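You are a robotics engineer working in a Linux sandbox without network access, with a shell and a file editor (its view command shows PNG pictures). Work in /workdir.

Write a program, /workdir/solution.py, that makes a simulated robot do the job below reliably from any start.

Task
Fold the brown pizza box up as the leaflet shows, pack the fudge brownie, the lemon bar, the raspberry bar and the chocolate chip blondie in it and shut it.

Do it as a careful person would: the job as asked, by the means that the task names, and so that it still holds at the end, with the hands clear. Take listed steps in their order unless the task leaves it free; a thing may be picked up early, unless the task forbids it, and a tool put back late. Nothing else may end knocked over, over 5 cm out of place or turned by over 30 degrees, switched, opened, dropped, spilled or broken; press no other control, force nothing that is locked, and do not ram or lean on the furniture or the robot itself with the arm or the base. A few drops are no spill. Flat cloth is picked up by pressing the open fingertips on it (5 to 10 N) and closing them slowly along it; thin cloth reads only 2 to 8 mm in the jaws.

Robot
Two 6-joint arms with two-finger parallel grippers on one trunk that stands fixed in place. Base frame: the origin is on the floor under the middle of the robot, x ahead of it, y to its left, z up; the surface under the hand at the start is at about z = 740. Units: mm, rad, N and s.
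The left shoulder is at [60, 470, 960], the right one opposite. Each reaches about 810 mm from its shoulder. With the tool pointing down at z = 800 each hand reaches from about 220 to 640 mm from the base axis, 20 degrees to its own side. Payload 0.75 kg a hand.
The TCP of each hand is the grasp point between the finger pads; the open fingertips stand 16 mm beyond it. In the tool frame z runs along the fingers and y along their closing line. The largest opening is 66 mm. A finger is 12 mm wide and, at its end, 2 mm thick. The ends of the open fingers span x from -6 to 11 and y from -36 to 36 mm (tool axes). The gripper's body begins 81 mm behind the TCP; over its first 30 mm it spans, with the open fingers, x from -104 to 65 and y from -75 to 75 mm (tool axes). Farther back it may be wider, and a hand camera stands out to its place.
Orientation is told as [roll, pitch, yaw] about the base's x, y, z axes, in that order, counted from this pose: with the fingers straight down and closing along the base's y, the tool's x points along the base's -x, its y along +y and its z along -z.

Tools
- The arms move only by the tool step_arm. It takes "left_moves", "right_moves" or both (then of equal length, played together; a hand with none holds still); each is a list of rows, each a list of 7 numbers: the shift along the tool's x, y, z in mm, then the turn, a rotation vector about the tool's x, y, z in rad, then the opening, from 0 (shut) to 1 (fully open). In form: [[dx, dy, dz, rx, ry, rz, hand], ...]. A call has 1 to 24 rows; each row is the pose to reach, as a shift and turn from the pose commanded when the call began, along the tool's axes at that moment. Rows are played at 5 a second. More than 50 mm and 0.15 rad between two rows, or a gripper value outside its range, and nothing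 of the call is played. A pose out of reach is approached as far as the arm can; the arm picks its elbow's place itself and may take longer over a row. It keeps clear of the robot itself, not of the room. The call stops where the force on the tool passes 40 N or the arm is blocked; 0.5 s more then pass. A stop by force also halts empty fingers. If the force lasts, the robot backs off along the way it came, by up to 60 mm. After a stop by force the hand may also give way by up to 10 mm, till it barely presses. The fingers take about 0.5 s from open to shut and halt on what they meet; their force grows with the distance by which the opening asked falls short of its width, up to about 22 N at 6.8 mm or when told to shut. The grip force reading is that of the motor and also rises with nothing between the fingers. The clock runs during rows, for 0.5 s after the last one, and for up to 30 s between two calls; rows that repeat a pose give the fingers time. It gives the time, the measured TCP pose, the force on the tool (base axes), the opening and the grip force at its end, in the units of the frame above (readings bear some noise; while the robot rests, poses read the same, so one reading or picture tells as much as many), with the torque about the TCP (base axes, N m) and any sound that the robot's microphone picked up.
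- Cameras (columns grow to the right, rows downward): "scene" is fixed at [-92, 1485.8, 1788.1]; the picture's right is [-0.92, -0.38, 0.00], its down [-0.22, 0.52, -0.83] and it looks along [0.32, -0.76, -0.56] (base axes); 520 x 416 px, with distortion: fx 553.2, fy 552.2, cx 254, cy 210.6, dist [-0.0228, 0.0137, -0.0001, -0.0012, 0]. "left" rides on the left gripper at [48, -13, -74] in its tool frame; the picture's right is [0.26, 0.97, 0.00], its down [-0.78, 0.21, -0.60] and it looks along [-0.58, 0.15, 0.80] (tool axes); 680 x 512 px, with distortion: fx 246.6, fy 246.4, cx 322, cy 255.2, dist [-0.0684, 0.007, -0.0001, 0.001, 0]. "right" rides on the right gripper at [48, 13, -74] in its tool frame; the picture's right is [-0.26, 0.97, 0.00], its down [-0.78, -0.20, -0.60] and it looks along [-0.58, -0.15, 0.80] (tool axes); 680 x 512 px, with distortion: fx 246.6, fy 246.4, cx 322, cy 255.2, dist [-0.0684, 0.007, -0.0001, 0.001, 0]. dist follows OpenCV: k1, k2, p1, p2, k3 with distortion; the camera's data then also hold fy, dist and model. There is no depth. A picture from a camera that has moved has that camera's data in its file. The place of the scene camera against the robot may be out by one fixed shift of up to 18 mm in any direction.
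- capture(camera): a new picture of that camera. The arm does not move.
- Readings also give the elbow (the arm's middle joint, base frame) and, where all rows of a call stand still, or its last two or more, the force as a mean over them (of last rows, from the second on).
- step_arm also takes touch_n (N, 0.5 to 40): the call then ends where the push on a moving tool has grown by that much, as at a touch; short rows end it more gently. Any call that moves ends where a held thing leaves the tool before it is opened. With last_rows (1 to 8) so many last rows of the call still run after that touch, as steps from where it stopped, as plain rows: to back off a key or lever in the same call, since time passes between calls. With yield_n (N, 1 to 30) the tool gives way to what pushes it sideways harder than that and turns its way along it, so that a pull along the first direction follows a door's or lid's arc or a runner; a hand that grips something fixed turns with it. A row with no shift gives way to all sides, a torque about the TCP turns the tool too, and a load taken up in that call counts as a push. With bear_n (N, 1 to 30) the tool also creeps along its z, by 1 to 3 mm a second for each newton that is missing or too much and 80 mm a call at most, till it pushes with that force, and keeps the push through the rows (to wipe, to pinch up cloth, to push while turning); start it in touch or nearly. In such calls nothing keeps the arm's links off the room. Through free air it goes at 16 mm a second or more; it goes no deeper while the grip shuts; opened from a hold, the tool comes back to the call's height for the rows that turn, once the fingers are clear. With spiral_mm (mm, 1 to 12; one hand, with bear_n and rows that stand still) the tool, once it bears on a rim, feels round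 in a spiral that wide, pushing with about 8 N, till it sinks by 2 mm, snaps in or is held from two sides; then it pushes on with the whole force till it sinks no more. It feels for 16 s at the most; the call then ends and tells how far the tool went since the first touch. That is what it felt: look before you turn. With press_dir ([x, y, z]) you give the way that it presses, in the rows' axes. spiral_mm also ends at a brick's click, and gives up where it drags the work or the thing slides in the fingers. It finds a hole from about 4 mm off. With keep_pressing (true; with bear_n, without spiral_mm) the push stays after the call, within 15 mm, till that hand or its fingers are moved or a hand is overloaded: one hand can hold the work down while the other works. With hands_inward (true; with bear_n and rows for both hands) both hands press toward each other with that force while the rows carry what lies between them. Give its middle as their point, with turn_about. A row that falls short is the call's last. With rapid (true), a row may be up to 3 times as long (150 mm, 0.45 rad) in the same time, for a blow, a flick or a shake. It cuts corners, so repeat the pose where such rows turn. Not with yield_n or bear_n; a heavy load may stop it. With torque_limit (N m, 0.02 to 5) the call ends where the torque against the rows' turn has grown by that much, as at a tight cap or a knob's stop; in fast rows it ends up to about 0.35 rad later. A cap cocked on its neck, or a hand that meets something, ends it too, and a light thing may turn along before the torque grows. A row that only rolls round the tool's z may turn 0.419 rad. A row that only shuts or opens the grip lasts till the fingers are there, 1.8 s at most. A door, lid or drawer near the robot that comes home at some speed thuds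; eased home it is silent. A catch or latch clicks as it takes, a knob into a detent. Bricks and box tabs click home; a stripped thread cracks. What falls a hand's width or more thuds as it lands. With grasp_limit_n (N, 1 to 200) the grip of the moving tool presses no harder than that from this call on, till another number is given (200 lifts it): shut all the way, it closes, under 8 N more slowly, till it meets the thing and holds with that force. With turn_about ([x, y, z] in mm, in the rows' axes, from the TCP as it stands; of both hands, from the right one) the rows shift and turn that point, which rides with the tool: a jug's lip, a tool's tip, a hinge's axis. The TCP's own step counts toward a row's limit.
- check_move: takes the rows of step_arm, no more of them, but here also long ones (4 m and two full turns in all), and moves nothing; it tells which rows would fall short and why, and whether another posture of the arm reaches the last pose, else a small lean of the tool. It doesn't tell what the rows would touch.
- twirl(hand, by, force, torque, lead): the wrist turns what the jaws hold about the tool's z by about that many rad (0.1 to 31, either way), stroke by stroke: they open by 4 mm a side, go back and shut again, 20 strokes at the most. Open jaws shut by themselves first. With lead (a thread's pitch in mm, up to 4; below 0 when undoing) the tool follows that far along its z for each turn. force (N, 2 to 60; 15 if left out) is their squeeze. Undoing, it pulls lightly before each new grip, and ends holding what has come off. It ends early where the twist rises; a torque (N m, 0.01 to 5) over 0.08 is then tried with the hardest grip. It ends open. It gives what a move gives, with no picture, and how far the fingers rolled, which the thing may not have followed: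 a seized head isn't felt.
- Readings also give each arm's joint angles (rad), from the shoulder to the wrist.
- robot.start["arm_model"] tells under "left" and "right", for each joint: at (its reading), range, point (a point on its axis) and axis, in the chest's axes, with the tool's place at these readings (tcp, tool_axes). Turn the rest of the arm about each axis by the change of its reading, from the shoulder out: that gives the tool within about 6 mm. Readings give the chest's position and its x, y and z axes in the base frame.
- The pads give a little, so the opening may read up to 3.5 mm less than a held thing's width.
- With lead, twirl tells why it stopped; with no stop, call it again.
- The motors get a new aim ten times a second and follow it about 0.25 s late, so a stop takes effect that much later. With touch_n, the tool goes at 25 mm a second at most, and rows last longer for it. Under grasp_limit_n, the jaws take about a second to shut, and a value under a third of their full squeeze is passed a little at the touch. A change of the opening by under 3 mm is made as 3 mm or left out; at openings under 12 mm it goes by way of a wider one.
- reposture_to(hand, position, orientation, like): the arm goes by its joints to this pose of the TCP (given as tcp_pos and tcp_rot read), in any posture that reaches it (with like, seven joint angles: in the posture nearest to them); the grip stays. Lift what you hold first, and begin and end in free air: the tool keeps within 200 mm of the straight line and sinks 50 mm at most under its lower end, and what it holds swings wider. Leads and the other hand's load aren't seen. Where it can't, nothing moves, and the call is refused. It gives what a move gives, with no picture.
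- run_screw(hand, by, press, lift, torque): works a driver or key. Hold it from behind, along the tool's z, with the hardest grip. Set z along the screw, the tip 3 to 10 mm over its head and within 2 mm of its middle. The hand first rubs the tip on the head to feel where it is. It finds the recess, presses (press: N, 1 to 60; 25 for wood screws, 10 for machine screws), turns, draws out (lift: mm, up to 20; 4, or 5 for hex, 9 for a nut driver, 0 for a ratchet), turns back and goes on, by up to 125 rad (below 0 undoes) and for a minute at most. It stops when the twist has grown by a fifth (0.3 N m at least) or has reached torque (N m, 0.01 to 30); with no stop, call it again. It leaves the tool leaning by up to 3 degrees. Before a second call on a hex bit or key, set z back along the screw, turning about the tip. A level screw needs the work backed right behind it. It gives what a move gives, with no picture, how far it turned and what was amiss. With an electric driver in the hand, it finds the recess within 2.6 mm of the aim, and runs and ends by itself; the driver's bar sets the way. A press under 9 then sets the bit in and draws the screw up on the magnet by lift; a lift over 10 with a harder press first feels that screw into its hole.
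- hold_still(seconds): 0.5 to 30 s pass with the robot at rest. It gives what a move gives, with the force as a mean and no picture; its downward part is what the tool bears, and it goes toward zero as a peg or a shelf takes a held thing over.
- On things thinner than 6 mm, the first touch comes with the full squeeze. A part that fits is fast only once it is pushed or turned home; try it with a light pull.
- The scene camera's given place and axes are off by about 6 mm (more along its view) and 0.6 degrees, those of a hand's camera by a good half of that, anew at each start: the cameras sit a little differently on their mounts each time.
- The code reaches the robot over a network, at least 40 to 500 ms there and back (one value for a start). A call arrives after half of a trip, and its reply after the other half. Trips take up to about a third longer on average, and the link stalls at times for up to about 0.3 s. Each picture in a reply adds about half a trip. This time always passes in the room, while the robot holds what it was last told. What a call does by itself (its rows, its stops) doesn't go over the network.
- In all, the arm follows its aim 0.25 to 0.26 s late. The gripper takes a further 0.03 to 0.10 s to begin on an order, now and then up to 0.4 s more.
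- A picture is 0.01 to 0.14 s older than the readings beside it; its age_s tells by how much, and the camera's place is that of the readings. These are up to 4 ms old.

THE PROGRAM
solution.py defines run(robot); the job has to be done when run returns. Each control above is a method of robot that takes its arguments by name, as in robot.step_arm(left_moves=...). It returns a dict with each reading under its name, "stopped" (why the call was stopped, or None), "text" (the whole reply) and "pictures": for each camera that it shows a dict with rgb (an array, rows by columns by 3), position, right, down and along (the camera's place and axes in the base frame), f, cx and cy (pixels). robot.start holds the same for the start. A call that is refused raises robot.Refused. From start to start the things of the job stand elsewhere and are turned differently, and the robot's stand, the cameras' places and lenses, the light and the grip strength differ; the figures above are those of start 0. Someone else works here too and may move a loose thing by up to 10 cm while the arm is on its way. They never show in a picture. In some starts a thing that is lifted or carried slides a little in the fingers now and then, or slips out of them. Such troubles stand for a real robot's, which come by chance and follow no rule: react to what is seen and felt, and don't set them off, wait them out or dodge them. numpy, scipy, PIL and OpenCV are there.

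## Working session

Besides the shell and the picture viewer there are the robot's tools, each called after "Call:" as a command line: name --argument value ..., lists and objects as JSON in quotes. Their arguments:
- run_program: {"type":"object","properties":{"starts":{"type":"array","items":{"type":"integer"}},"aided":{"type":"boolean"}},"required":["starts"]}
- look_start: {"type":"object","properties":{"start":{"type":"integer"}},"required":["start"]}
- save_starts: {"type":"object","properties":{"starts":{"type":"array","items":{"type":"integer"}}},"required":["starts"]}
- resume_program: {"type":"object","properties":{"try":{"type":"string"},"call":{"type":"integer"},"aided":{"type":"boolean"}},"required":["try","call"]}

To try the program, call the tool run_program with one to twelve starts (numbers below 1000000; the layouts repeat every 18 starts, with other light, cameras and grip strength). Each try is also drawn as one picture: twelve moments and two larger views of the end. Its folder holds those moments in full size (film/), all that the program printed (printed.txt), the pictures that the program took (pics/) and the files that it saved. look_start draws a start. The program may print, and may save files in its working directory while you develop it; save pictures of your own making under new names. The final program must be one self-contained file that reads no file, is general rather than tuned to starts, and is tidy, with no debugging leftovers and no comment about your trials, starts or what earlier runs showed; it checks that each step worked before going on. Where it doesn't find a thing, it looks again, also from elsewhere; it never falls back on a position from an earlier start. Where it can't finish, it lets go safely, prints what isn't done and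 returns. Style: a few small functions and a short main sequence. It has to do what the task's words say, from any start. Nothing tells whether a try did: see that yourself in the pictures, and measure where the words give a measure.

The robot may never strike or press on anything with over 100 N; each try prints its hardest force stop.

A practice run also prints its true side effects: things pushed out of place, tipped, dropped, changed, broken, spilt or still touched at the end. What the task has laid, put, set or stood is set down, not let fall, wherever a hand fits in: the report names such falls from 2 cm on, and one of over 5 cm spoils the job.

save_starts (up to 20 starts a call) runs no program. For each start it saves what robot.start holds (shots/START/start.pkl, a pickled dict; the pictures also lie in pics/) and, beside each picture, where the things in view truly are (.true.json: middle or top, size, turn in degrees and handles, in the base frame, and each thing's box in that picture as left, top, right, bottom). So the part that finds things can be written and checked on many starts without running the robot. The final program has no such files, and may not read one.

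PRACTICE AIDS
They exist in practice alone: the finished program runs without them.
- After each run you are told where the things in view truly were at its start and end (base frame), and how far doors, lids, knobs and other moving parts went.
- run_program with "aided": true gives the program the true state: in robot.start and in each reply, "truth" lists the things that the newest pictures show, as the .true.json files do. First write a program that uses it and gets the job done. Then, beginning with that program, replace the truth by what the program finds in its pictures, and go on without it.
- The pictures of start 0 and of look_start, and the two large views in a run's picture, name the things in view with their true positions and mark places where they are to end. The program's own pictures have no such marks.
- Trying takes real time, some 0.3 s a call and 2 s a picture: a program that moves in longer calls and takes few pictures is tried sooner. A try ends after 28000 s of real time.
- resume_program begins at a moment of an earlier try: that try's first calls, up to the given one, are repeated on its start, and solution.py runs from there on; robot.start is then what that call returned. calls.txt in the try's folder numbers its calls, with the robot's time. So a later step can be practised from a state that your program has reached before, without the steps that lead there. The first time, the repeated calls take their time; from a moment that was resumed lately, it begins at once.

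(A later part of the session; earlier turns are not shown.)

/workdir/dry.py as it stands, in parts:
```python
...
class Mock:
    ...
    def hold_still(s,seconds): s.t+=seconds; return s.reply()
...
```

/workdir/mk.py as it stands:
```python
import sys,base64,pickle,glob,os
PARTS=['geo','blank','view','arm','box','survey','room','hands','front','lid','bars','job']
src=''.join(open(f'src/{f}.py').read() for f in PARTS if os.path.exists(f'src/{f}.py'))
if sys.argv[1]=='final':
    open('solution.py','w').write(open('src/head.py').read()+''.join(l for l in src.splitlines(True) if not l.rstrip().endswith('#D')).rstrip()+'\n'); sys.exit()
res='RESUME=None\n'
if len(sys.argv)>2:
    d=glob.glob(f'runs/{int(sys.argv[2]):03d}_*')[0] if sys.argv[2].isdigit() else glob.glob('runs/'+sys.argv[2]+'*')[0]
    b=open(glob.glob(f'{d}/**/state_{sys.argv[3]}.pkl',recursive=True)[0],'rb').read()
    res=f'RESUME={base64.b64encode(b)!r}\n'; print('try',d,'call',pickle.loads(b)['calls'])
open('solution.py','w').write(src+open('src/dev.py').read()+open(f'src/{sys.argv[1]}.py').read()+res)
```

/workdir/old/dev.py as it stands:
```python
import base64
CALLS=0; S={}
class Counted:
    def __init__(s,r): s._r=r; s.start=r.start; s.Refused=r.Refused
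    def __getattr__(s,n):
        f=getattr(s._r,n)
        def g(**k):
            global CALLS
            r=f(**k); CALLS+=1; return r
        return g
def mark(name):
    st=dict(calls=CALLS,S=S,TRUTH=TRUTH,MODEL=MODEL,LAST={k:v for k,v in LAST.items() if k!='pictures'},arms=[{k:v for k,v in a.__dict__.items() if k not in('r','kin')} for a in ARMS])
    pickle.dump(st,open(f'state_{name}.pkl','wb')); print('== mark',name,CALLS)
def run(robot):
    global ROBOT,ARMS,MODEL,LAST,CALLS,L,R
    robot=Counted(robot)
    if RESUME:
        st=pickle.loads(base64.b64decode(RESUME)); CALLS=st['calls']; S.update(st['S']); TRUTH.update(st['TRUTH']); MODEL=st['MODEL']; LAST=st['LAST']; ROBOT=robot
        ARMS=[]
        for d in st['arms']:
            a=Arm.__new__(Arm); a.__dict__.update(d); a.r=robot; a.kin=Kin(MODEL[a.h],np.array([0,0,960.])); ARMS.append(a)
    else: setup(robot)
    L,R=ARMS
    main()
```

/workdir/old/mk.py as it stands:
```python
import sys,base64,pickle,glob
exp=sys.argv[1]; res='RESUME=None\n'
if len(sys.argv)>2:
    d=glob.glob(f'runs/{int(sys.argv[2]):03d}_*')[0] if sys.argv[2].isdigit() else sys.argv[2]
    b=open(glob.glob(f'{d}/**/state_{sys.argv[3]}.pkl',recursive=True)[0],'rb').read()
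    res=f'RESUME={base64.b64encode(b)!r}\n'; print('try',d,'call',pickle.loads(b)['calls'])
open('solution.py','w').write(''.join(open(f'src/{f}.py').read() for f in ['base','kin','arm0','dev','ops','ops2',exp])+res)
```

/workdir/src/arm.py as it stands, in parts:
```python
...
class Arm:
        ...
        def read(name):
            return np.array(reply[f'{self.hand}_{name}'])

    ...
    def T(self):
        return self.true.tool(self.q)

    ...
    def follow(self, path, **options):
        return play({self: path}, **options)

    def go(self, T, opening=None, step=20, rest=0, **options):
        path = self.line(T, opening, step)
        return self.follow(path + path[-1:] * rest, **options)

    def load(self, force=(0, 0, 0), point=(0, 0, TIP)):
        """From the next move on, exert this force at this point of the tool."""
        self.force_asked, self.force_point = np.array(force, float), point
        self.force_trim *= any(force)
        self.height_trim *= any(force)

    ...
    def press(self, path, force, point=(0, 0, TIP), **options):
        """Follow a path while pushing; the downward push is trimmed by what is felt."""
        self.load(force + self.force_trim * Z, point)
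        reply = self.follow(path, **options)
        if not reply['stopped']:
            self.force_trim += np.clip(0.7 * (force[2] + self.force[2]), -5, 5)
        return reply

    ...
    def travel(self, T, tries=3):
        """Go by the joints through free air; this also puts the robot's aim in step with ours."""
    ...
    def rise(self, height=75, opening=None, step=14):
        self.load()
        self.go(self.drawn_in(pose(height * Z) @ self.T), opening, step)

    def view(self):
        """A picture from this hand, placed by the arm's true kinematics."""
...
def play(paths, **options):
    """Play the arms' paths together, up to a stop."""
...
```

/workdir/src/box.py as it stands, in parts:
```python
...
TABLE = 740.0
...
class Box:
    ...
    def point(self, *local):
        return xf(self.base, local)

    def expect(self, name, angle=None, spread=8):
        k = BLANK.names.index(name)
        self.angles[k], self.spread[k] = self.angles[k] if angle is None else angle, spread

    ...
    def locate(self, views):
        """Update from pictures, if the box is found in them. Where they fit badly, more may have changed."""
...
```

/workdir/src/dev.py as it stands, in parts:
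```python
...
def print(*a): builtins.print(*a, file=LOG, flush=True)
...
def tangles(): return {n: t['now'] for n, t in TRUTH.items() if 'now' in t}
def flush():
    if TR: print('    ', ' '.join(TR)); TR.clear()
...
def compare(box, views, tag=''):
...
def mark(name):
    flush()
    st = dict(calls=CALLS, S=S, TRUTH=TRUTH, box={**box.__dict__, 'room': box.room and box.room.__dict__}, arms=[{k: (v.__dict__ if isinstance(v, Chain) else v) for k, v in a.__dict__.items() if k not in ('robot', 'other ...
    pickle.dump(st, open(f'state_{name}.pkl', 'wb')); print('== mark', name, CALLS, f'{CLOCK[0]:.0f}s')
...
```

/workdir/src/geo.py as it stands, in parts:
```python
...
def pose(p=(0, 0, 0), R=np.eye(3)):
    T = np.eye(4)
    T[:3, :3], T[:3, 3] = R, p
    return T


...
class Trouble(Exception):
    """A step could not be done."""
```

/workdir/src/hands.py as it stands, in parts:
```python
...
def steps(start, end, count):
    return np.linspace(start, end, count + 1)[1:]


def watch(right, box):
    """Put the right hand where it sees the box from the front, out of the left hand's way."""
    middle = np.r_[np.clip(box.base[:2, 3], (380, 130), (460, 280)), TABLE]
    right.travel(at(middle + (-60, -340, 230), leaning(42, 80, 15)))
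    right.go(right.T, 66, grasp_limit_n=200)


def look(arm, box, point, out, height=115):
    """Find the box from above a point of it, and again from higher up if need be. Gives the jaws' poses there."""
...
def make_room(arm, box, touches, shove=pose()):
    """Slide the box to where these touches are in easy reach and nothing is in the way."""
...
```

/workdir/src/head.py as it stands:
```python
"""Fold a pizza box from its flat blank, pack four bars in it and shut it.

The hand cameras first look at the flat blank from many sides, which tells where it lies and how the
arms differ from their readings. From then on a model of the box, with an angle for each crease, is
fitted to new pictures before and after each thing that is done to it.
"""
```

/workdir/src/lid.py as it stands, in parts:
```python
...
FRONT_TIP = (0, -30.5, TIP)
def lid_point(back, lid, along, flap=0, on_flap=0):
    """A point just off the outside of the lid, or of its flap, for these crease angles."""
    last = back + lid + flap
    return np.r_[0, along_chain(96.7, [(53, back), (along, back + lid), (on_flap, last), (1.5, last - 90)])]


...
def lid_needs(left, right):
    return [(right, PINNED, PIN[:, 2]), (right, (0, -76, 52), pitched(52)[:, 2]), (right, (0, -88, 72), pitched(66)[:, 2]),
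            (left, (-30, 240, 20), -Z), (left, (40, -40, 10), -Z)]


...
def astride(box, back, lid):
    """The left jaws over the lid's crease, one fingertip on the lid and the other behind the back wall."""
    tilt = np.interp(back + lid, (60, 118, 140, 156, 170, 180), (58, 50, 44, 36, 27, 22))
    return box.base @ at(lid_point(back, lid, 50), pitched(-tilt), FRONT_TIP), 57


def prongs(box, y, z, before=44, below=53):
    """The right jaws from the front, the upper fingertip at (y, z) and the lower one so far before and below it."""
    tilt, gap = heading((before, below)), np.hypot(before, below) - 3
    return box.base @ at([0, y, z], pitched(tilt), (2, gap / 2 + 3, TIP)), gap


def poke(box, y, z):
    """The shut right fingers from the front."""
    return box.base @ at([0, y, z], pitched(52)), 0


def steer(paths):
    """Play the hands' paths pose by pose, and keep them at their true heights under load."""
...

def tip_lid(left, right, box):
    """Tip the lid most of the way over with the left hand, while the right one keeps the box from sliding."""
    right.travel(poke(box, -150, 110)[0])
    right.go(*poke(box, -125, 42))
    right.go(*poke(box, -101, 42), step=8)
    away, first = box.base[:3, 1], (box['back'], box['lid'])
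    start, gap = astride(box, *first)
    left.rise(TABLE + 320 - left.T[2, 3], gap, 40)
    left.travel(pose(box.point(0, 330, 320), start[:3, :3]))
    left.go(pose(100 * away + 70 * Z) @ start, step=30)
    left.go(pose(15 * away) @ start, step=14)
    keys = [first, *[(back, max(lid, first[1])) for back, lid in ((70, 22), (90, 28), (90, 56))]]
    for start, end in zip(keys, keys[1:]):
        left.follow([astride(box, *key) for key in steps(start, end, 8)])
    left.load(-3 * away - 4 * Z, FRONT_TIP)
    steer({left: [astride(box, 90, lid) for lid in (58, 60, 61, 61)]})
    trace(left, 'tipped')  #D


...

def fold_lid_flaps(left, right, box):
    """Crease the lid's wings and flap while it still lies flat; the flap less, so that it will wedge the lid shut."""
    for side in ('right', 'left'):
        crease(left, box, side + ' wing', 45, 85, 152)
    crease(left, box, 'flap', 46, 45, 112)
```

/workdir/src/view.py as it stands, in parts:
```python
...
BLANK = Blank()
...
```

View /workdir/v/in.png

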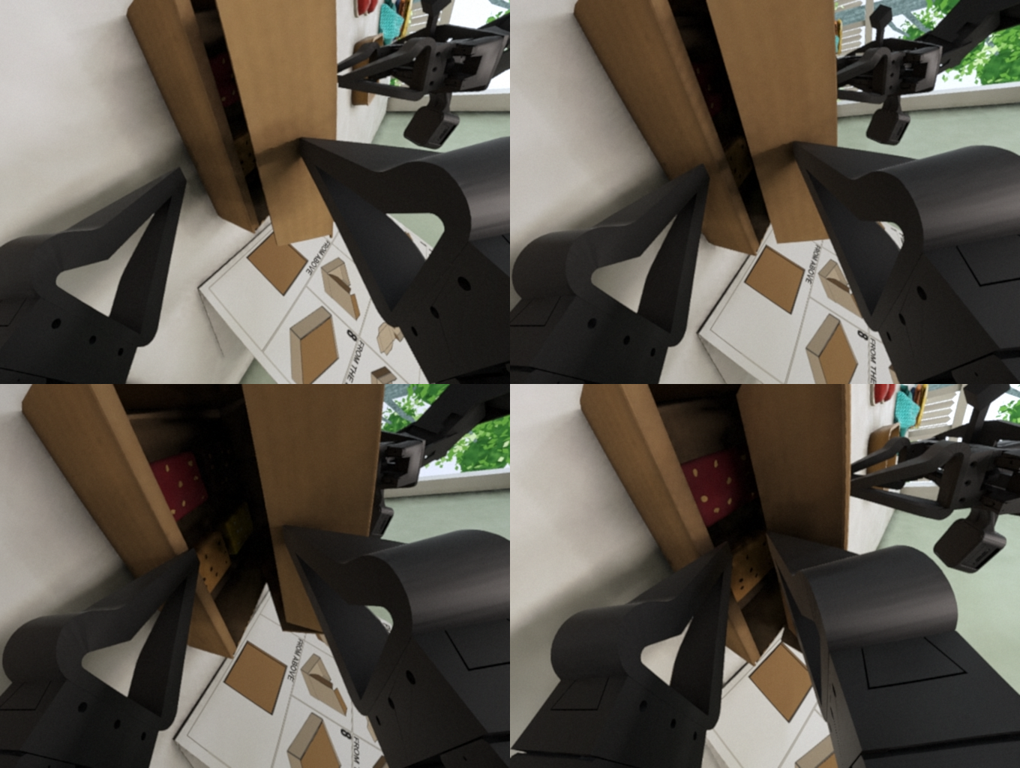

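```bash
cd /workdir; python - <<'E'
p='src/lid.py'; s=open(p).read()
a=s.index("def tip_lid"); b=s.index("def fold_lid_flaps")
new='''def likeliest(views, box, states):
    """Of these angles for back wall, lid and flap, take those that best explain where the pictures show card."""
    def cover(state):
        for name, angle in zip(('back', 'lid', 'flap'), state):
            box.expect(name, angle, 7)
        frames = BLANK.frames(box.base, box.angles)
        return sum(view.cover(frames) * norm(view.T[:3, 3] - box.base[:3, 3]) ** 2 for view in views)

    print('   ', sorted([(round(cover(s) / 1e7), s) for s in states], reverse=True)[:7])  #D
    best = max(states, key=cover)
    cover(best)
    return best


def tip_lid(left, right, box):
    """Tip the lid most of the way over with the left hand, while the right one keeps the box from sliding."""
    right.travel(poke(box, -150, 110)[0])
    right.go(*poke(box, -125, 42))
    right.go(*poke(box, -101, 42), step=8)
    away, first = box.base[:3, 1], (box['back'], box['lid'])
    start, gap = astride(box, *first)
    left.rise(TABLE + 320 - left.T[2, 3], gap, 40)
    left.travel(pose(box.point(0, 330, 320), start[:3, :3]))
    left.go(pose(100 * away + 70 * Z) @ start, step=30)
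    left.go(pose(15 * away) @ start, step=14)
    keys = [first, *[(back, max(lid, first[1])) for back, lid in ((70, 22), (90, 28), (90, 56))]]
    for start, end in zip(keys, keys[1:]):
        left.follow([astride(box, *key) for key in steps(start, end, 8)])


def bend_flap(left, right, box, slope, reach):
    """Catch the flap this far from its crease with the upper right fingertip, and bend it in
    till the lower one meets the front wall. The left hand backs the box."""
    def on_flap(lid, flap=slope):
        return lid_point(90, lid, 182, flap, reach)[1:]

    def squeeze(force):
        left.load(-force * box.base[:3, 1] - 4 * Z, FRONT_TIP)
        right.load(force * box.base[:3, 1])

    squeeze(0)
    steer({left: [astride(box, 90, lid) for lid in (58, 60, 61, 61)]})
    trace(left, 'tipped')  #D
    right.go(*poke(box, -150, 60), step=14)
    right.go(*prongs(box, *on_flap(52) + (-70, 10)))
    right.go(*prongs(box, *on_flap(52)), step=14)
    right.follow([prongs(box, *on_flap(lid)) for lid in steps(52, 67, 8)])
    trace(right, 'caught')  #D
    squeeze(4)
    steer({right: [prongs(box, *on_flap(67, flap), *apart) for flap, *apart in steps((slope, 44, 53), (85, 21, 56), 4)],
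           left: [astride(box, 90, lid) for lid in steps(60, 66, 4)]})
    trace(right, 'bent')  #D
    for y, force in ((-80, 7), (-77, 10), (-76, 13)):
        squeeze(force)
        steer({right: [prongs(box, y, 95, 21, 56)], left: [astride(box, 90, 67)]})
    trace(right, 'in')  #D


def tuck_flap(left, right, box):
    """Bend the flap in, try again where the fingertip has slipped over its crease or its edge, and take it down inside."""
    slope, reach = np.clip(box['flap'], 45, 66), 31
    for tries_left in (2, 1, 0):
        bend_flap(left, right, box, slope, reach)
        _, lid, flap = likeliest([right.view()], box, [(90, a, b) for a in range(58, 82, 2) for b in (55, 105)])
        if flap > 90 or not tries_left:
            break
        reach += 6 if lid > 71 else -6
        left.load(-4 * Z, FRONT_TIP)
        right.load()
        right.go(*prongs(box, -165, 100, 30, 50), step=10)
    keys = steps((68, -76, 95, 21), (81, -80.5, 60, 16.5), 6)
    steer({right: [prongs(box, y, z, before, z - 40) for _, y, z, before in keys],
           left: [astride(box, 90, lid) for lid, *_ in keys]})
    trace(right, 'down')  #D
    left.load(-4 * Z, FRONT_TIP)
    right.load()
    play({right: [prongs(box, y, 63, 16.5, 22) for y in steps(-82, -110, 7)],
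          left: [astride(box, 90, lid) for lid in steps(81, 84, 7)]})
    trace(right, 'off')  #D
    right.go(*prongs(box, -165, 70, 30, 30), step=14)


def press_lid(left, right, box):
    """Press the lid's front home and hold it there till the creases have set."""
    right.go(*poke(box, -135, 125))
    right.go(*poke(box, -72, 110))
    right.go(*poke(box, -72, 56), step=6)
    right.press([poke(box, -72, 51)] * 3, -3 * Z)
    trace(right, 'press')  #D
    right.robot.hold_still(seconds=25)
    left.load()
    left.go(left.T @ pose(-50 * Z), 66, step=6)
    left.rise(190)
    right.load()
    right.go(*poke(box, -72, 64), step=2)
    trace(right, 'eased')  #D
    right.go(*poke(box, -150, 160))


def is_shut(left, right, box):
    """Whether the lid stays down when left alone."""
    watch(right, box)
    left.robot.hold_still(seconds=10)
    for name, angle, spread in (('back', 85, 12), ('lid', 80, 30), ('flap', 80, 15)):
        box.expect(name, angle, spread)
    look(left, box, [0, -30, 0], -Y, 275)
    views = [left.view(), right.view()]
    sprung = [(back, lid, flap) for back in range(40, 91, 10) for lid in range(40, 81, 8) for flap in (10, 35, 60)]
    likeliest(views, box, [(90, 91, 87)] + sprung)
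    box.locate(views)
    compare(box, views)  #D
    return box['back'] + box['lid'] > 175


def close_box(left, right, box):
    """Shut the lid, and see that it stays shut with its flap inside."""
    for _ in range(3):
        make_room(left, box, lid_needs(left, right)[1:])
        watch(right, box)
        look(left, box, [0, -30, 0], -Y, 275)
        mark('ready')  #D
        tip_lid(left, right, box)
        tuck_flap(left, right, box)
        press_lid(left, right, box)
        if is_shut(left, right, box):
            return
    raise Trouble('the lid does not stay shut')


'''
s=s[:a]+new+s[b:]
s=s.replace("'flap', 46, 45, 112)","'flap', 46, 48, 118)")
open(p,'w').write(s)
E
cat > src/e2.py <<'E'
PATIENCE = 1
trace0 = trace
def trace(arm, tag):
    if tag != 's': trace0(arm, tag); flush() if tag == 'in' else 0
def skew(arm, d):
    for c in (arm.true,): c.point = c.point + d; c.home = pose(d) @ c.home
def main():
    watch(R, box)
    look(L, box, [0, -30, 0], -Y, 275)
    dl, dr = np.array(DL), np.array(DR)
    skew(L, dl); skew(R, dr)
    tip_lid(L, R, box); tuck_flap(L, R, box); press_lid(L, R, box)
    skew(L, -dl); skew(R, -dr)
    print(is_shut(L, R, box), tangles())
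DL, DR = (0, 4, 3), (0, -5, -5)
E
sed -i "s/^G\['Arm'\].view=.*/G['Arm'].view=lambda s:None\nG['likeliest']=lambda v,b,st:(90,66,105)/" dry.py
python mk.py e2 107_start24 pack_bars; python dry.py 2>&1 | tail -3; grep -n "def crease" -A32 src/hands.py; cat src/job.py
```

```text
try runs/107_start24 call 1240
219:def crease_needs(arm, point, out, width):
220-    """The touches of a stroke, and how it shoves the box along."""
221-    leans = [(arm, point - 20 * out + CARD * Z, sin(tilt) * out - cos(tilt) * Z) for tilt in (29, 46)]
222-    return [(arm, point + (width + 4) * out, -Z), *leans], pose(-20 * out)
223-
224-
225:def crease(arm, box, name, width, goal, peak):
226-    """Work a crease till its panel stays up at the goal by itself, or near it after further strokes."""
227-    k = BLANK.names.index(name)
228-    point, out = np.r_[BLANK.outlines[k][:2].mean(0), 0], np.cross(Z, BLANK.axis[k])
229-    for tries in range(16):
230-        if not tries or norm((box.base - box.spot)[:3, 3]) > 40:
231-            make_room(arm, box, *crease_needs(arm, point, out, width))
232-        jaws = look(arm, box, point, out)
233-        angle = box[name] + (box['top'] if name == 'inner' else 0)
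234-        if name == 'front' and box['inner'] + box['top'] < 62:
235-            raise Trouble('the inner wall has come unfolded')
236-        if angle > goal:
237-            return
238-        if norm((box.base - box.spot)[:3, 3]) > 40:
239-            continue
240-        apex = front_reach(box) if name == 'front' else None
241-        wait = 0.5 if name == 'flap' or angle < 40 and peak > 150 else 25
242-        stroke(arm, box, jaws, width, angle, peak, wait, apex)
243-        goal -= 4 * (angle > 60)
244-        box.expect(name, 55, 30)
245-        if name in ('inner', 'front'):
246-            box.expect('top', 4, 1)
247-        for other, spread in (('inner', 28), ('left', 8), ('right', 8)) if name == 'front' else ():
248-            box.expect(other, spread=spread)
249-        for ear in (' front ear', ' back ear') if name in SIDES.values() and angle > 40 else ():
250-            box.expect(name + ear, -12, 15)
251-    raise Trouble(f'the {name} crease does not stay folded')
252-
253-
254-def fold_sides(left, right, box):
255-    """Fold up both side walls, first the one that is easier to get at."""
256-    def bother(sx):
257-        return plan_move(left, box, *crease_needs(left, sx * 91.4 * X, sx * X, 53))[0]
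# ---------------------------------------------------------------- the job
def find_box(left, right, box):
    box.room = Room(survey((left, right), box), box)
    gauge(box)  #D
    watch(right, box)


JOB = [('find the box', find_box), ('fold up the sides', fold_sides), ('turn in the ears', fold_ears),
       ('crease the front', crease_front), ('lock the front wall', lock_front),
       ('fold in the wings and the flap', fold_lid_flaps), ('raise the back wall', raise_lid),
       ('pack the bars', pack_bars), ('shut the lid', close_box)]


def stand_clear(left, right, box):
    """Let go, and take both hands up and away from the box."""
    for arm in (left, right):
        arm.q = arm.q_read
        with suppress(Trouble, arm.robot.Refused):
            arm.load()
            arm.go(arm.T, 66, rest=2, grasp_limit_n=200)
            arm.rise(max(TABLE + 280 - arm.T[2, 3], 0))
    with suppress(Trouble, right.robot.Refused):
        watch(right, box)


def attempt(step, left, right, box):
    """Do a step, and start it afresh if it goes wrong. Tells whether it is done."""
    for _ in range(3):
        try:
            step(left, right, box)
            mark(step.__name__)  #D
            return True
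        except (Trouble, left.robot.Refused) as trouble:
            flush()  #D
            print(f'Trouble: {trouble}.')
            stand_clear(left, right, box)
            if S.setdefault('troubles', []).append(1) or len(S['troubles']) >= PATIENCE: break  #D
    return False


def run(robot):
    left, right, box = Arm(robot, 'left'), Arm(robot, 'right'), Box()
    left.other, right.other = right, left
    for done, (_, step) in enumerate(JOB):
        if not attempt(step, left, right, box):
            print('Not done:', ', '.join(name for name, _ in JOB[done:]))
            return
    print('The box is folded, packed and shut.')
```

Call:
resume_program --try "107_start24" --call 1240 --aided true

```text
start 24: the program ran to its end; ended at 2154 s after 90 calls; force stops 0; side effects: none; picture: runs/117_start24/film.png
truly, at the start (base frame, mm): brown pizza box middle [442.0, 93.0, 741.0], turned -19.0 degrees; fudge brownie middle [680.0, -244.0, 754.0], turned 89.0 degrees; brown pizza box inside top [442.0, 94.0, 743.0], turned -19.0 degrees; lemon bar middle [686.0, -169.0, 754.0], turned 87.0 degrees; raspberry bar middle [570.0, -236.0, 754.0], turned 85.0 degrees; chocolate chip blondie middle [576.0, -161.0, 754.0], turned 83.0 degrees; brown pizza box left front ear middle [290.0, 15.0, 741.0], turned to -0.0 degrees (shut 90.0, open 0.0); brown pizza box left side middle [330.0, 131.0, 741.0], turned to 0.0 degrees (shut 90.0, open 0.0); brown pizza box inner wall middle [383.0, -80.0, 741.0], turned to -0.0 degrees (shut 90.0, open 0.0); brown pizza box wall top middle [392.0, -52.0, 741.0], turned to -0.0 degrees (shut 90.0, open 0.0); brown pizza box front wall middle [402.0, -24.0, 741.0], turned to -0.0 degrees (shut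 90.0, open 0.0); brown pizza box left back ear middle [369.0, 247.0, 741.0], turned to 0.0 degrees (shut 90.0, open 0.0); brown pizza box right front ear middle [514.0, -61.0, 741.0], turned to -0.0 degrees (shut 90.0, open 0.0); brown pizza box back wall middle [481.0, 209.0, 741.0], turned to -0.0 degrees (shut 90.0, open 0.0); air vent middle [410.0, -395.0, 751.0], turned -90.0 degrees; brown pizza box right side middle [553.0, 55.0, 741.0], turned to 0.0 degrees (shut 90.0, open 0.0)
truly, at the end (base frame, mm): brown pizza box middle [482.0, 162.0, 741.0], turned -3.0 degrees; fudge brownie middle [447.0, 200.0, 753.0], turned -3.0 degrees; brown pizza box inside top [482.0, 164.0, 743.0], turned -3.0 degrees; lemon bar middle [520.0, 198.0, 753.0], turned -2.0 degrees; raspberry bar middle [445.0, 122.0, 753.0], turned -2.0 degrees; chocolate chip blondie middle [519.0, 119.0, 753.0], turned -3.0 degrees; brown pizza box lid flap middle [486.0, 246.0, 981.0], turned to 13.3 degrees (shut 90.0, open 0.0); brown pizza box left lid wing middle [398.0, 257.0, 871.0], turned to 85.2 degrees (shut 90.0, open 0.0); brown pizza box lid middle [487.0, 274.0, 871.0], turned to 52.5 degrees (shut 90.0, open 0.0); brown pizza box right lid wing middle [574.0, 249.0, 871.0], turned to 89.0 degrees (shut 90.0, open 0.0); brown pizza box wall top middle [478.0, 69.0, 795.0], turned to 82.7 degrees (shut 90.0, open 0.0); brown pizza box inner wall middle [478.0, 73.0, 769.0], turned to 96.5 degrees (shut 90.0, open 0.0); brown pizza box front wall middle [477.0, 65.0, 768.0], turned to 89.5 degrees (shut 90.0, open 0.0); brown pizza box left side middle [390.0, 167.0, 768.0], turned to 89.2 degrees (shut 90.0, open 0.0); brown pizza box right side middle [574.0, 158.0, 768.0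], turned to 89.2 degrees (shut 90.0, open 0.0); brown pizza box left back ear middle [424.0, 260.0, 768.0], turned to 86.5 degrees (shut 90.0, open 0.0)
truly, parts that move: brown pizza box left front ear turns from 90 (shut) to 0 (open) degrees: -0 at the start, -0 to -0 on the way, -0 at the end; brown pizza box left side turns from 90 (shut) to 0 (open) degrees: 0 at the start, 0 to 89.2 on the way, 89.2 at the end; brown pizza box inner wall turns from 90 (shut) to 0 (open) degrees: -0 at the start, -0 to 96.5 on the way, 96.5 at the end; brown pizza box wall top turns from 90 (shut) to 0 (open) degrees: -0 at the start, -0 to 83.2 on the way, 82.7 at the end; brown pizza box front wall turns from 90 (shut) to 0 (open) degrees: -0 at the start, -0 to 90.5 on the way, 89.5 at the end; brown pizza box left back ear turns from 90 (shut) to 0 (open) degrees: 0 at the start, 0 to 91.6 on the way, 86.5 at the end; brown pizza box right front ear turns from 90 (shut) to 0 (open) degrees: -0 at the start, -0 to -0 on the way, -0 at the end; brown pizza box back wall turns from 90 (shut) to 0 (open) degrees: -0 at the start, -0 to 90.5 on the way, 49.5 at the end
```

```bash
cd /workdir; cat runs/117*/log.txt | cut -c1-600
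```

```text
1245 2008s  [474 168] -1 sh0.88 err [1.4 1.3] -0.6 to90(83) in90(96)
     tipped<1,3,-1,0>[g57 F4 lw87,li63,lbe90,ba90,rbe90] caught[g66 F2 li67] bent[g57 F4 li74,fl85,ba87] in<3,3,2,1>[g57 F5 li80,fl56]
    [(292, (90, 76, 55)), (289, (90, 78, 55)), (284, (90, 76, 105)), (283, (90, 78, 105)), (282, (90, 80, 55)), (280, (90, 74, 55)), (278, (90, 80, 105))]
     tipped<-7,-16,-1,-1>[g57 F-2 li67,fl53] caught[g66 F3 li74] bent<3,12,0,0>[g57 F3 li76,fl83] in<5,4,1,0>[g57 F5 li79,fl55]
    [(290, (90, 76, 55)), (285, (90, 78, 55)), (282, (90, 76, 105)), (280, (90, 74, 55)), (279, (90, 80, 55)), (279, (90, 78, 105)), (275, (90, 80, 105))]
     tipped<-7,-17,-2,0>[g57 F-2 li67,fl53] caught[g65 F2 li73,fl58] bent<0,11,0,0>[g57 F4 li80,fl69] in<8,7,2,0>[g58 F3 li78,fl53,lbe91,ba90,rbe91]
    [(271, (90, 80, 55)), (268, (90, 78, 55)), (267, (90, 80, 105)), (262, (90, 78, 105)), (259, (90, 76, 55)), (252, (90, 76, 105)), (251, (90, 74, 55))]
   ! 1311 ['stopped in row 2 (right hand): the held thing left the tool; ']
     down<7,2,-1,0>[g23 F1 li91,fl-5,ba88] off<-8,-7,-1,0>[g23 F-2 li88,fl5,ba90] press[g0 F8 ] eased[g0 F-1 fl12]
1328 2152s  [482 166] -3 sh0.80 err [0.8 1.8] -0.0 to90(83) in90(96) ba75(50) li16(52) fl52(13) lbe82(86)
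    [(800, (50, 48, 35)), (800, (40, 56, 35)), (795, (50, 40, 10)), (795, (40, 48, 10)), (794, (40, 40, 10)), (790, (40, 40, 35)), (788, (40, 64, 10))]
1330 2152s  [482 165] -3 sh0.88 err [0.8 1.5] -0.1 to90(83) in90(96) ba52(50) li50(52) fl14 lbe82(86)
False {'left front ear': 89.6, 'left': 89.2, 'front': 89.5, 'top': 82.7, 'inner': 96.5, 'left wing': 85.2, 'lid': 52.5, 'flap': 13.3, 'left back ear': 86.5, 'back': 49.5, 'right wing': 89.0, 'right back ear': 86.5, 'right': 89.2, 'right front ear': 89.6}
```

```bash
cd /workdir; python - <<'E'
p='src/lid.py'; s=open(p).read()
a=s.index("def bend_flap"); b=s.index("    trace(right, 'down')")
new='''def bend_flap(left, right, box, slope, lead):
    """Catch the flap with the upper right fingertip, and bend it in till the lower one meets the front wall.
    The left hand backs the box, and holds the lid down by so many degrees more than usual."""
    def on_flap(lid, flap=slope):
        return lid_point(90, lid, 182, flap, 31)[1:]

    def squeeze(force):
        left.load(-force * box.base[:3, 1] - 4 * Z, FRONT_TIP)
        right.load(force * box.base[:3, 1])

    squeeze(0)
    steer({left: [astride(box, 90, lid + lead) for lid in (57, 59, 60, 60)]})
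    right.go(*poke(box, -100, 42), step=8)
    trace(left, 'tipped')  #D
    right.go(*poke(box, -150, 60), step=14)
    right.go(*prongs(box, *on_flap(52) + (-70, 10)))
    right.go(*prongs(box, *on_flap(52)), step=14)
    right.follow([prongs(box, *on_flap(lid)) for lid in steps(52, 67, 8)])
    trace(right, 'caught')  #D
    squeeze(4)
    steer({right: [prongs(box, *on_flap(67.5, flap), *apart) for flap, *apart in steps((slope, 44, 53), (85, 21, 54), 4)],
           left: [astride(box, 90, lid + lead) for lid in steps(59, 63, 4)]})
    trace(right, 'bent')  #D
    for y, force, lid in ((-80, 7, 64), (-77, 10, 65.5), (-76, 13, 66)):
        squeeze(force)
        steer({right: [prongs(box, y, 95, 21, 56)], left: [astride(box, 90, lid + lead)]})
    trace(right, 'in')  #D


def tuck_flap(left, right, box):
    """Bend the flap in, try again where the fingertip has slipped over its crease or its edge, and take it down inside."""
    slope, lead = np.clip(box['flap'], 45, 66), 0
    for tries_left in (2, 1, 0):
        bend_flap(left, right, box, slope, lead)
        _, lid, flap = likeliest([right.view()], box, [(90, a, b) for a in range(56, 82, 2) for b in (55, 105)])
        if flap > 90 and lid < 75 or not tries_left:
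            break
        lead += -4 if lid > 70 else 4
        left.load(-4 * Z, FRONT_TIP)
        right.load()
        right.go(*prongs(box, -165, 100, 30, 50), step=10)
        right.go(*poke(box, -150, 45))
    keys = steps((67, -76, 95, 21), (81, -80.5, 60, 16.5), 6)
    steer({right: [prongs(box, y, z, before, z - 40) for _, y, z, before in keys],
           left: [astride(box, 90, lid + lead) for lid, *_ in keys]})
'''
s=s[:a]+new+s[b:]
s=s.replace("left: [astride(box, 90, lid) for lid in steps(81, 84, 7)]","left: [astride(box, 90, lid + lead) for lid in steps(81, 84, 7)]")
s=s.replace("((70, 22), (90, 28), (90, 56))","((70, 22), (90, 28), (90, 55))")
open(p,'w').write(s)
E
sed -i 's/^DL, DR = .*/DL, DR = (0, 4, 5), (0, -5, -6)/' src/e2.py
python mk.py e2 107_start24 pack_bars; python dry.py 2>&1 | tail -3
```

```text
try runs/107_start24 call 1240
```

Call:
resume_program --try "107_start24" --call 1240 --aided true

```text
start 24: the program ran to its end; ended at 2114 s after 57 calls; force stops 0; side effects: none; picture: runs/118_start24/film.png
truly, at the start (base frame, mm): brown pizza box middle [442.0, 93.0, 741.0], turned -19.0 degrees; fudge brownie middle [680.0, -244.0, 754.0], turned 89.0 degrees; brown pizza box inside top [442.0, 94.0, 743.0], turned -19.0 degrees; lemon bar middle [686.0, -169.0, 754.0], turned 87.0 degrees; raspberry bar middle [570.0, -236.0, 754.0], turned 85.0 degrees; chocolate chip blondie middle [576.0, -161.0, 754.0], turned 83.0 degrees; brown pizza box left front ear middle [290.0, 15.0, 741.0], turned to -0.0 degrees (shut 90.0, open 0.0); brown pizza box left side middle [330.0, 131.0, 741.0], turned to 0.0 degrees (shut 90.0, open 0.0); brown pizza box inner wall middle [383.0, -80.0, 741.0], turned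 to -0.0 degrees (shut 90.0, open 0.0); brown pizza box wall top middle [392.0, -52.0, 741.0], turned to -0.0 degrees (shut 90.0, open 0.0); brown pizza box front wall middle [402.0, -24.0, 741.0], turned to -0.0 degrees (shut 90.0, open 0.0); brown pizza box left back ear middle [369.0, 247.0, 741.0], turned to 0.0 degrees (shut 90.0, open 0.0); brown pizza box right front ear middle [514.0, -61.0, 741.0], turned to -0.0 degrees (shut 90.0, open 0.0); brown pizza box back wall middle [481.0, 209.0, 741.0], turned to -0.0 degrees (shut 90.0, open 0.0); air vent middle [410.0, -395.0, 751.0], turned -90.0 degrees; brown pizza box right side middle [553.0, 55.0, 741.0], turned to 0.0 degrees (shut 90.0, open 0.0)
truly, at the end (base frame, mm): brown pizza box inside top [479.0, 164.0, 743.0], turned -2.0 degrees; brown pizza box lid middle [479.0, 167.0, 791.0], turned to 92.1 degrees (shut 90.0, open 0.0); brown pizza box wall top middle [475.0, 69.0, 795.0], turned to 82.7 degrees (shut 90.0, open 0.0); brown pizza box inner wall middle [475.0, 73.0, 769.0], turned to 96.5 degrees (shut 90.0, open 0.0); brown pizza box lid flap middle [475.0, 76.0, 766.0], turned to 88.2 degrees (shut 90.0, open 0.0); brown pizza box front wall middle [475.0, 66.0, 768.0], turned to 89.5 degrees (shut 90.0, open 0.0); brown pizza box left lid wing middle [391.0, 168.0, 770.0], turned to 88.1 degrees (shut 90.0, open 0.0); brown pizza box left side middle [387.0, 166.0, 768.0], turned to 89.5 degrees (shut 90.0, open 0.0); brown pizza box right lid wing middle [566.0, 161.0, 770.0], turned to 90.1 degrees (shut 90.0, open 0.0); brown pizza box right side middle [570.0, 159.0, 768.0], turned to 89.5 degrees (shut 90.0, open 0.0); brown pizza box back wall middle [483.0, 259.0, 768.0],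 turned to 90.0 degrees (shut 90.0, open 0.0); bottle collar middle [500.0, -395.0, 752.0], turned -90.0 degrees; small baking sheet middle [628.0, -203.0, 746.0], turned 86.0 degrees; box leaflet middle [767.0, 177.0, 873.0], turned -104.0 degrees; travel cap middle [585.0, -410.0, 761.0], turned -90.0 degrees; training bottle middle [485.0, -490.0, 789.0], turned -90.0 degrees
truly, parts that move: brown pizza box left front ear turns from 90 (shut) to 0 (open) degrees: -0 at the start, -0 to -0 on the way, -0 at the end; brown pizza box left side turns from 90 (shut) to 0 (open) degrees: 0 at the start, 0 to 89.5 on the way, 89.5 at the end; brown pizza box inner wall turns from 90 (shut) to 0 (open) degrees: -0 at the start, -0 to 96.5 on the way, 96.5 at the end; brown pizza box wall top turns from 90 (shut) to 0 (open) degrees: -0 at the start, -0 to 83.2 on the way, 82.7 at the end; brown pizza box front wall turns from 90 (shut) to 0 (open) degrees: -0 at the start, -0 to 90.5 on the way, 89.5 at the end; brown pizza box left back ear turns from 90 (shut) to 0 (open) degrees: 0 at the start, 0 to 90.1 on the way, 89.6 at the end; brown pizza box right front ear turns from 90 (shut) to 0 (open) degrees: -0 at the start, -0 to -0 on the way, -0 at the end; brown pizza box back wall turns from 90 (shut) to 0 (open) degrees: -0 at the start, -0 to 90.5 on the way, 90 at the end
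```

```bash
cd /workdir; cat runs/118*/log.txt | cut -c1-600; sed -i 's/^DL, DR = .*/DL, DR = (0, -3, -4), (0, 3, 5)/' src/e2.py; python mk.py e2 107_start24 pack_bars
```

```text
1245 2008s  [474 168] -1 sh0.88 err [1.2 1.5] -0.5 to90(83) in90(96)
     tipped<1,3,0,0>[g57 F0 lw87,li66,lbe90,ba90,rbe90] caught[g66 F2 ] bent[g54 F4 li72,fl89,ba88] in<1,3,0,0>[g56 F2 fl117,ba90]
    [(242, (90, 74, 105)), (242, (90, 72, 105)), (239, (90, 72, 55)), (238, (90, 74, 55)), (233, (90, 70, 105)), (231, (90, 70, 55)), (227, (90, 76, 105))]
     down<1,-3,-1,0>[g23 F-0 li82,fl119] off[g23 F-2 li92,fl89] press[g0 F1 ] eased[g0 F-2 ]
1295 2112s  [478 166] -2 sh0.75 err [0.2 2.5] -0.7 to90(83) in90(96) ba92 li84(92) fl82(88) lbe82(90) lw84(88) rbe85(90)
    [(589, (90, 91, 87)), (558, (90, 80, 60)), (534, (90, 72, 60)), (533, (80, 80, 60)), (527, (90, 80, 35)), (505, (90, 80, 10)), (504, (80, 80, 35))]
1297 2112s  [477 167] -2 sh0.78 err [-0.6  3. ] -0.7 to90(83) in90(96) ba92 li84(92) fl87 lbe82(90) lw84(88) rbe85(90)
True {'left front ear': 89.6, 'left': 89.5, 'front': 89.5, 'top': 82.7, 'inner': 96.5, 'left wing': 88.1, 'lid': 92.1, 'flap': 88.2, 'left back ear': 89.6, 'back': 90.0, 'right wing': 90.1, 'right back ear': 89.6, 'right': 89.5, 'right front ear': 89.6}
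try runs/107_start24 call 1240
```

Call:
resume_program --try "107_start24" --call 1240 --aided true

```text
start 24: the program ran to its end; ended at 2136 s after 76 calls; force stops 1, the hardest at 49 N; side effects: none; picture: runs/119_start24/film.png
truly, at the start (base frame, mm): brown pizza box middle [442.0, 93.0, 741.0], turned -19.0 degrees; fudge brownie middle [680.0, -244.0, 754.0], turned 89.0 degrees; brown pizza box inside top [442.0, 94.0, 743.0], turned -19.0 degrees; lemon bar middle [686.0, -169.0, 754.0], turned 87.0 degrees; raspberry bar middle [570.0, -236.0, 754.0], turned 85.0 degrees; chocolate chip blondie middle [576.0, -161.0, 754.0], turned 83.0 degrees; brown pizza box left front ear middle [290.0, 15.0, 741.0], turned to -0.0 degrees (shut 90.0, open 0.0); brown pizza box left side middle [330.0, 131.0, 741.0], turned to 0.0 degrees (shut 90.0, open 0.0); brown pizza box inner wall middle [383.0, -80.0, 741.0], turned to -0.0 degrees (shut 90.0, open 0.0); brown pizza box wall top middle [392.0, -52.0, 741.0], turned to -0.0 degrees (shut 90.0, open 0.0); brown pizza box front wall middle [402.0, -24.0, 741.0], turned to -0.0 degrees (shut 90.0, open 0.0); brown pizza box left back ear middle [369.0, 247.0, 741.0], turned to 0.0 degrees (shut 90.0, open 0.0); brown pizza box right front ear middle [514.0, -61.0, 741.0], turned to -0.0 degrees (shut 90.0, open 0.0); brown pizza box back wall middle [481.0, 209.0, 741.0], turned to -0.0 degrees (shut 90.0, open 0.0); air vent middle [410.0, -395.0, 751.0], turned -90.0 degrees; brown pizza box right side middle [553.0, 55.0, 741.0], turned to 0.0 degrees (shut 90.0, open 0.0)
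truly, at the end (base frame, mm): brown pizza box middle [480.0, 166.0, 741.0], turned -3.0 degrees; fudge brownie middle [446.0, 202.0, 753.0], turned -2.0 degrees; brown pizza box inside top [481.0, 168.0, 743.0], turned -3.0 degrees; lemon bar middle [518.0, 201.0, 753.0], turned -2.0 degrees; raspberry bar middle [443.0, 126.0, 753.0], turned -2.0 degrees; chocolate chip blondie middle [517.0, 122.0, 753.0], turned -3.0 degrees; brown pizza box lid flap middle [477.0, 101.0, 911.0], turned to -2.6 degrees (shut 90.0, open 0.0); brown pizza box lid middle [482.0, 194.0, 846.0], turned to 62.3 degrees (shut 90.0, open 0.0); brown pizza box left lid wing middle [393.0, 183.0, 831.0], turned to 87.3 degrees (shut 90.0, open 0.0); brown pizza box right lid wing middle [568.0, 175.0, 831.0], turned to 89.2 degrees (shut 90.0, open 0.0); brown pizza box wall top middle [476.0, 73.0, 795.0], turned to 82.7 degrees (shut 90.0, open 0.0); brown pizza box inner wall middle [476.0, 76.0, 769.0], turned to 96.4 degrees (shut 90.0, open 0.0); brown pizza box front wall middle [476.0, 69.0, 768.0], turned to 89.5 degrees (shut 90.0, open 0.0); brown pizza box left side middle [389.0, 171.0, 768.0], turned to 89.3 degrees (shut 90.0, open 0.0); brown pizza box right side middle [572.0, 162.0, 768.0], turned to 89.3 degrees (shut 90.0, open 0.0); brown pizza box back wall middle [485.0, 266.0, 768.0], turned to 83.1 degrees (shut 90.0, open 0.0)
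truly, parts that move: brown pizza box left front ear turns from 90 (shut) to 0 (open) degrees: -0 at the start, -0 to -0 on the way, -0 at the end; brown pizza box left side turns from 90 (shut) to 0 (open) degrees: 0 at the start, 0 to 89.3 on the way, 89.3 at the end; brown pizza box inner wall turns from 90 (shut) to 0 (open) degrees: -0 at the start, -0 to 96.5 on the way, 96.4 at the end; brown pizza box wall top turns from 90 (shut) to 0 (open) degrees: -0 at the start, -0 to 83.2 on the way, 82.7 at the end; brown pizza box front wall turns from 90 (shut) to 0 (open) degrees: -0 at the start, -0 to 90.5 on the way, 89.5 at the end; brown pizza box left back ear turns from 90 (shut) to 0 (open) degrees: 0 at the start, 0 to 90.1 on the way, 89.1 at the end; brown pizza box right front ear turns from 90 (shut) to 0 (open) degrees: -0 at the start, -0 to -0 on the way, -0 at the end; brown pizza box back wall turns from 90 (shut) to 0 (open) degrees: -0 at the start, -0 to 90.5 on the way, 83.1 at the end
```

```bash
cd /workdir; cat runs/119*/log.txt | cut -c1-600
```

```text
1245 2008s  [474 168] -1 sh0.88 err [1.4 1.3] -0.6 to90(83) in90(96)
     tipped[g57 F2 lw87,li50,lbe90,ba90,rbe90] caught[g66 F2 ] bent[g54 F2 li54] in<0,5,0,0>[g57 F2 li62]
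    [(214, (90, 60, 105)), (214, (90, 60, 55)), (209, (90, 58, 105)), (209, (90, 58, 55)), (201, (90, 56, 105)), (200, (90, 62, 105)), (200, (90, 62, 55))]
     tipped<-3,-6,0,0>[g57 F-0 li59] caught[g66 F2 li70] bent<0,5,0,0>[g54 F4 li76,fl77,ba86] in[g57 F1 li63,fl93,ba90]
    [(251, (90, 60, 105)), (251, (90, 60, 55)), (244, (90, 62, 105)), (244, (90, 62, 55)), (242, (90, 58, 105)), (242, (90, 58, 55)), (234, (90, 56, 105))]
   ! 1297 ['stopped in row 2 (left hand): the force on the tool passed its limit at 49 N ; ']
     down<8,-4,-2,0>[g23 F-1 li67,fl69] off<-3,2,0,0>[g25 F-3 li92,fl-21,ba88] press[g0 F13 fl-17] eased[g0 F1 fl-13]
1314 2135s  [480 170] -2 sh0.80 err [1.  1.8] 0.0 to90(83) in90(96) ba84 li60 fl47(-3) lbe82(89)
    [(586, (90, 48, 35)), (585, (80, 64, 10)), (571, (80, 64, 35)), (567, (90, 48, 60)), (555, (90, 48, 10)), (553, (90, 56, 60)), (551, (80, 64, 60))]
1316 2135s  [480 169] -2 sh0.59>0.59>0.59 err [0.8 1.4] 0.1 to90(83) in90(96) ba85 li54(62) fl27(-3) lbe82(89)
False {'left front ear': 89.6, 'left': 89.3, 'front': 89.5, 'top': 82.7, 'inner': 96.4, 'left wing': 87.3, 'lid': 62.3, 'flap': -2.6, 'left back ear': 89.1, 'back': 83.1, 'right wing': 89.2, 'right back ear': 89.1, 'right': 89.3, 'right front ear': 89.6}
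```

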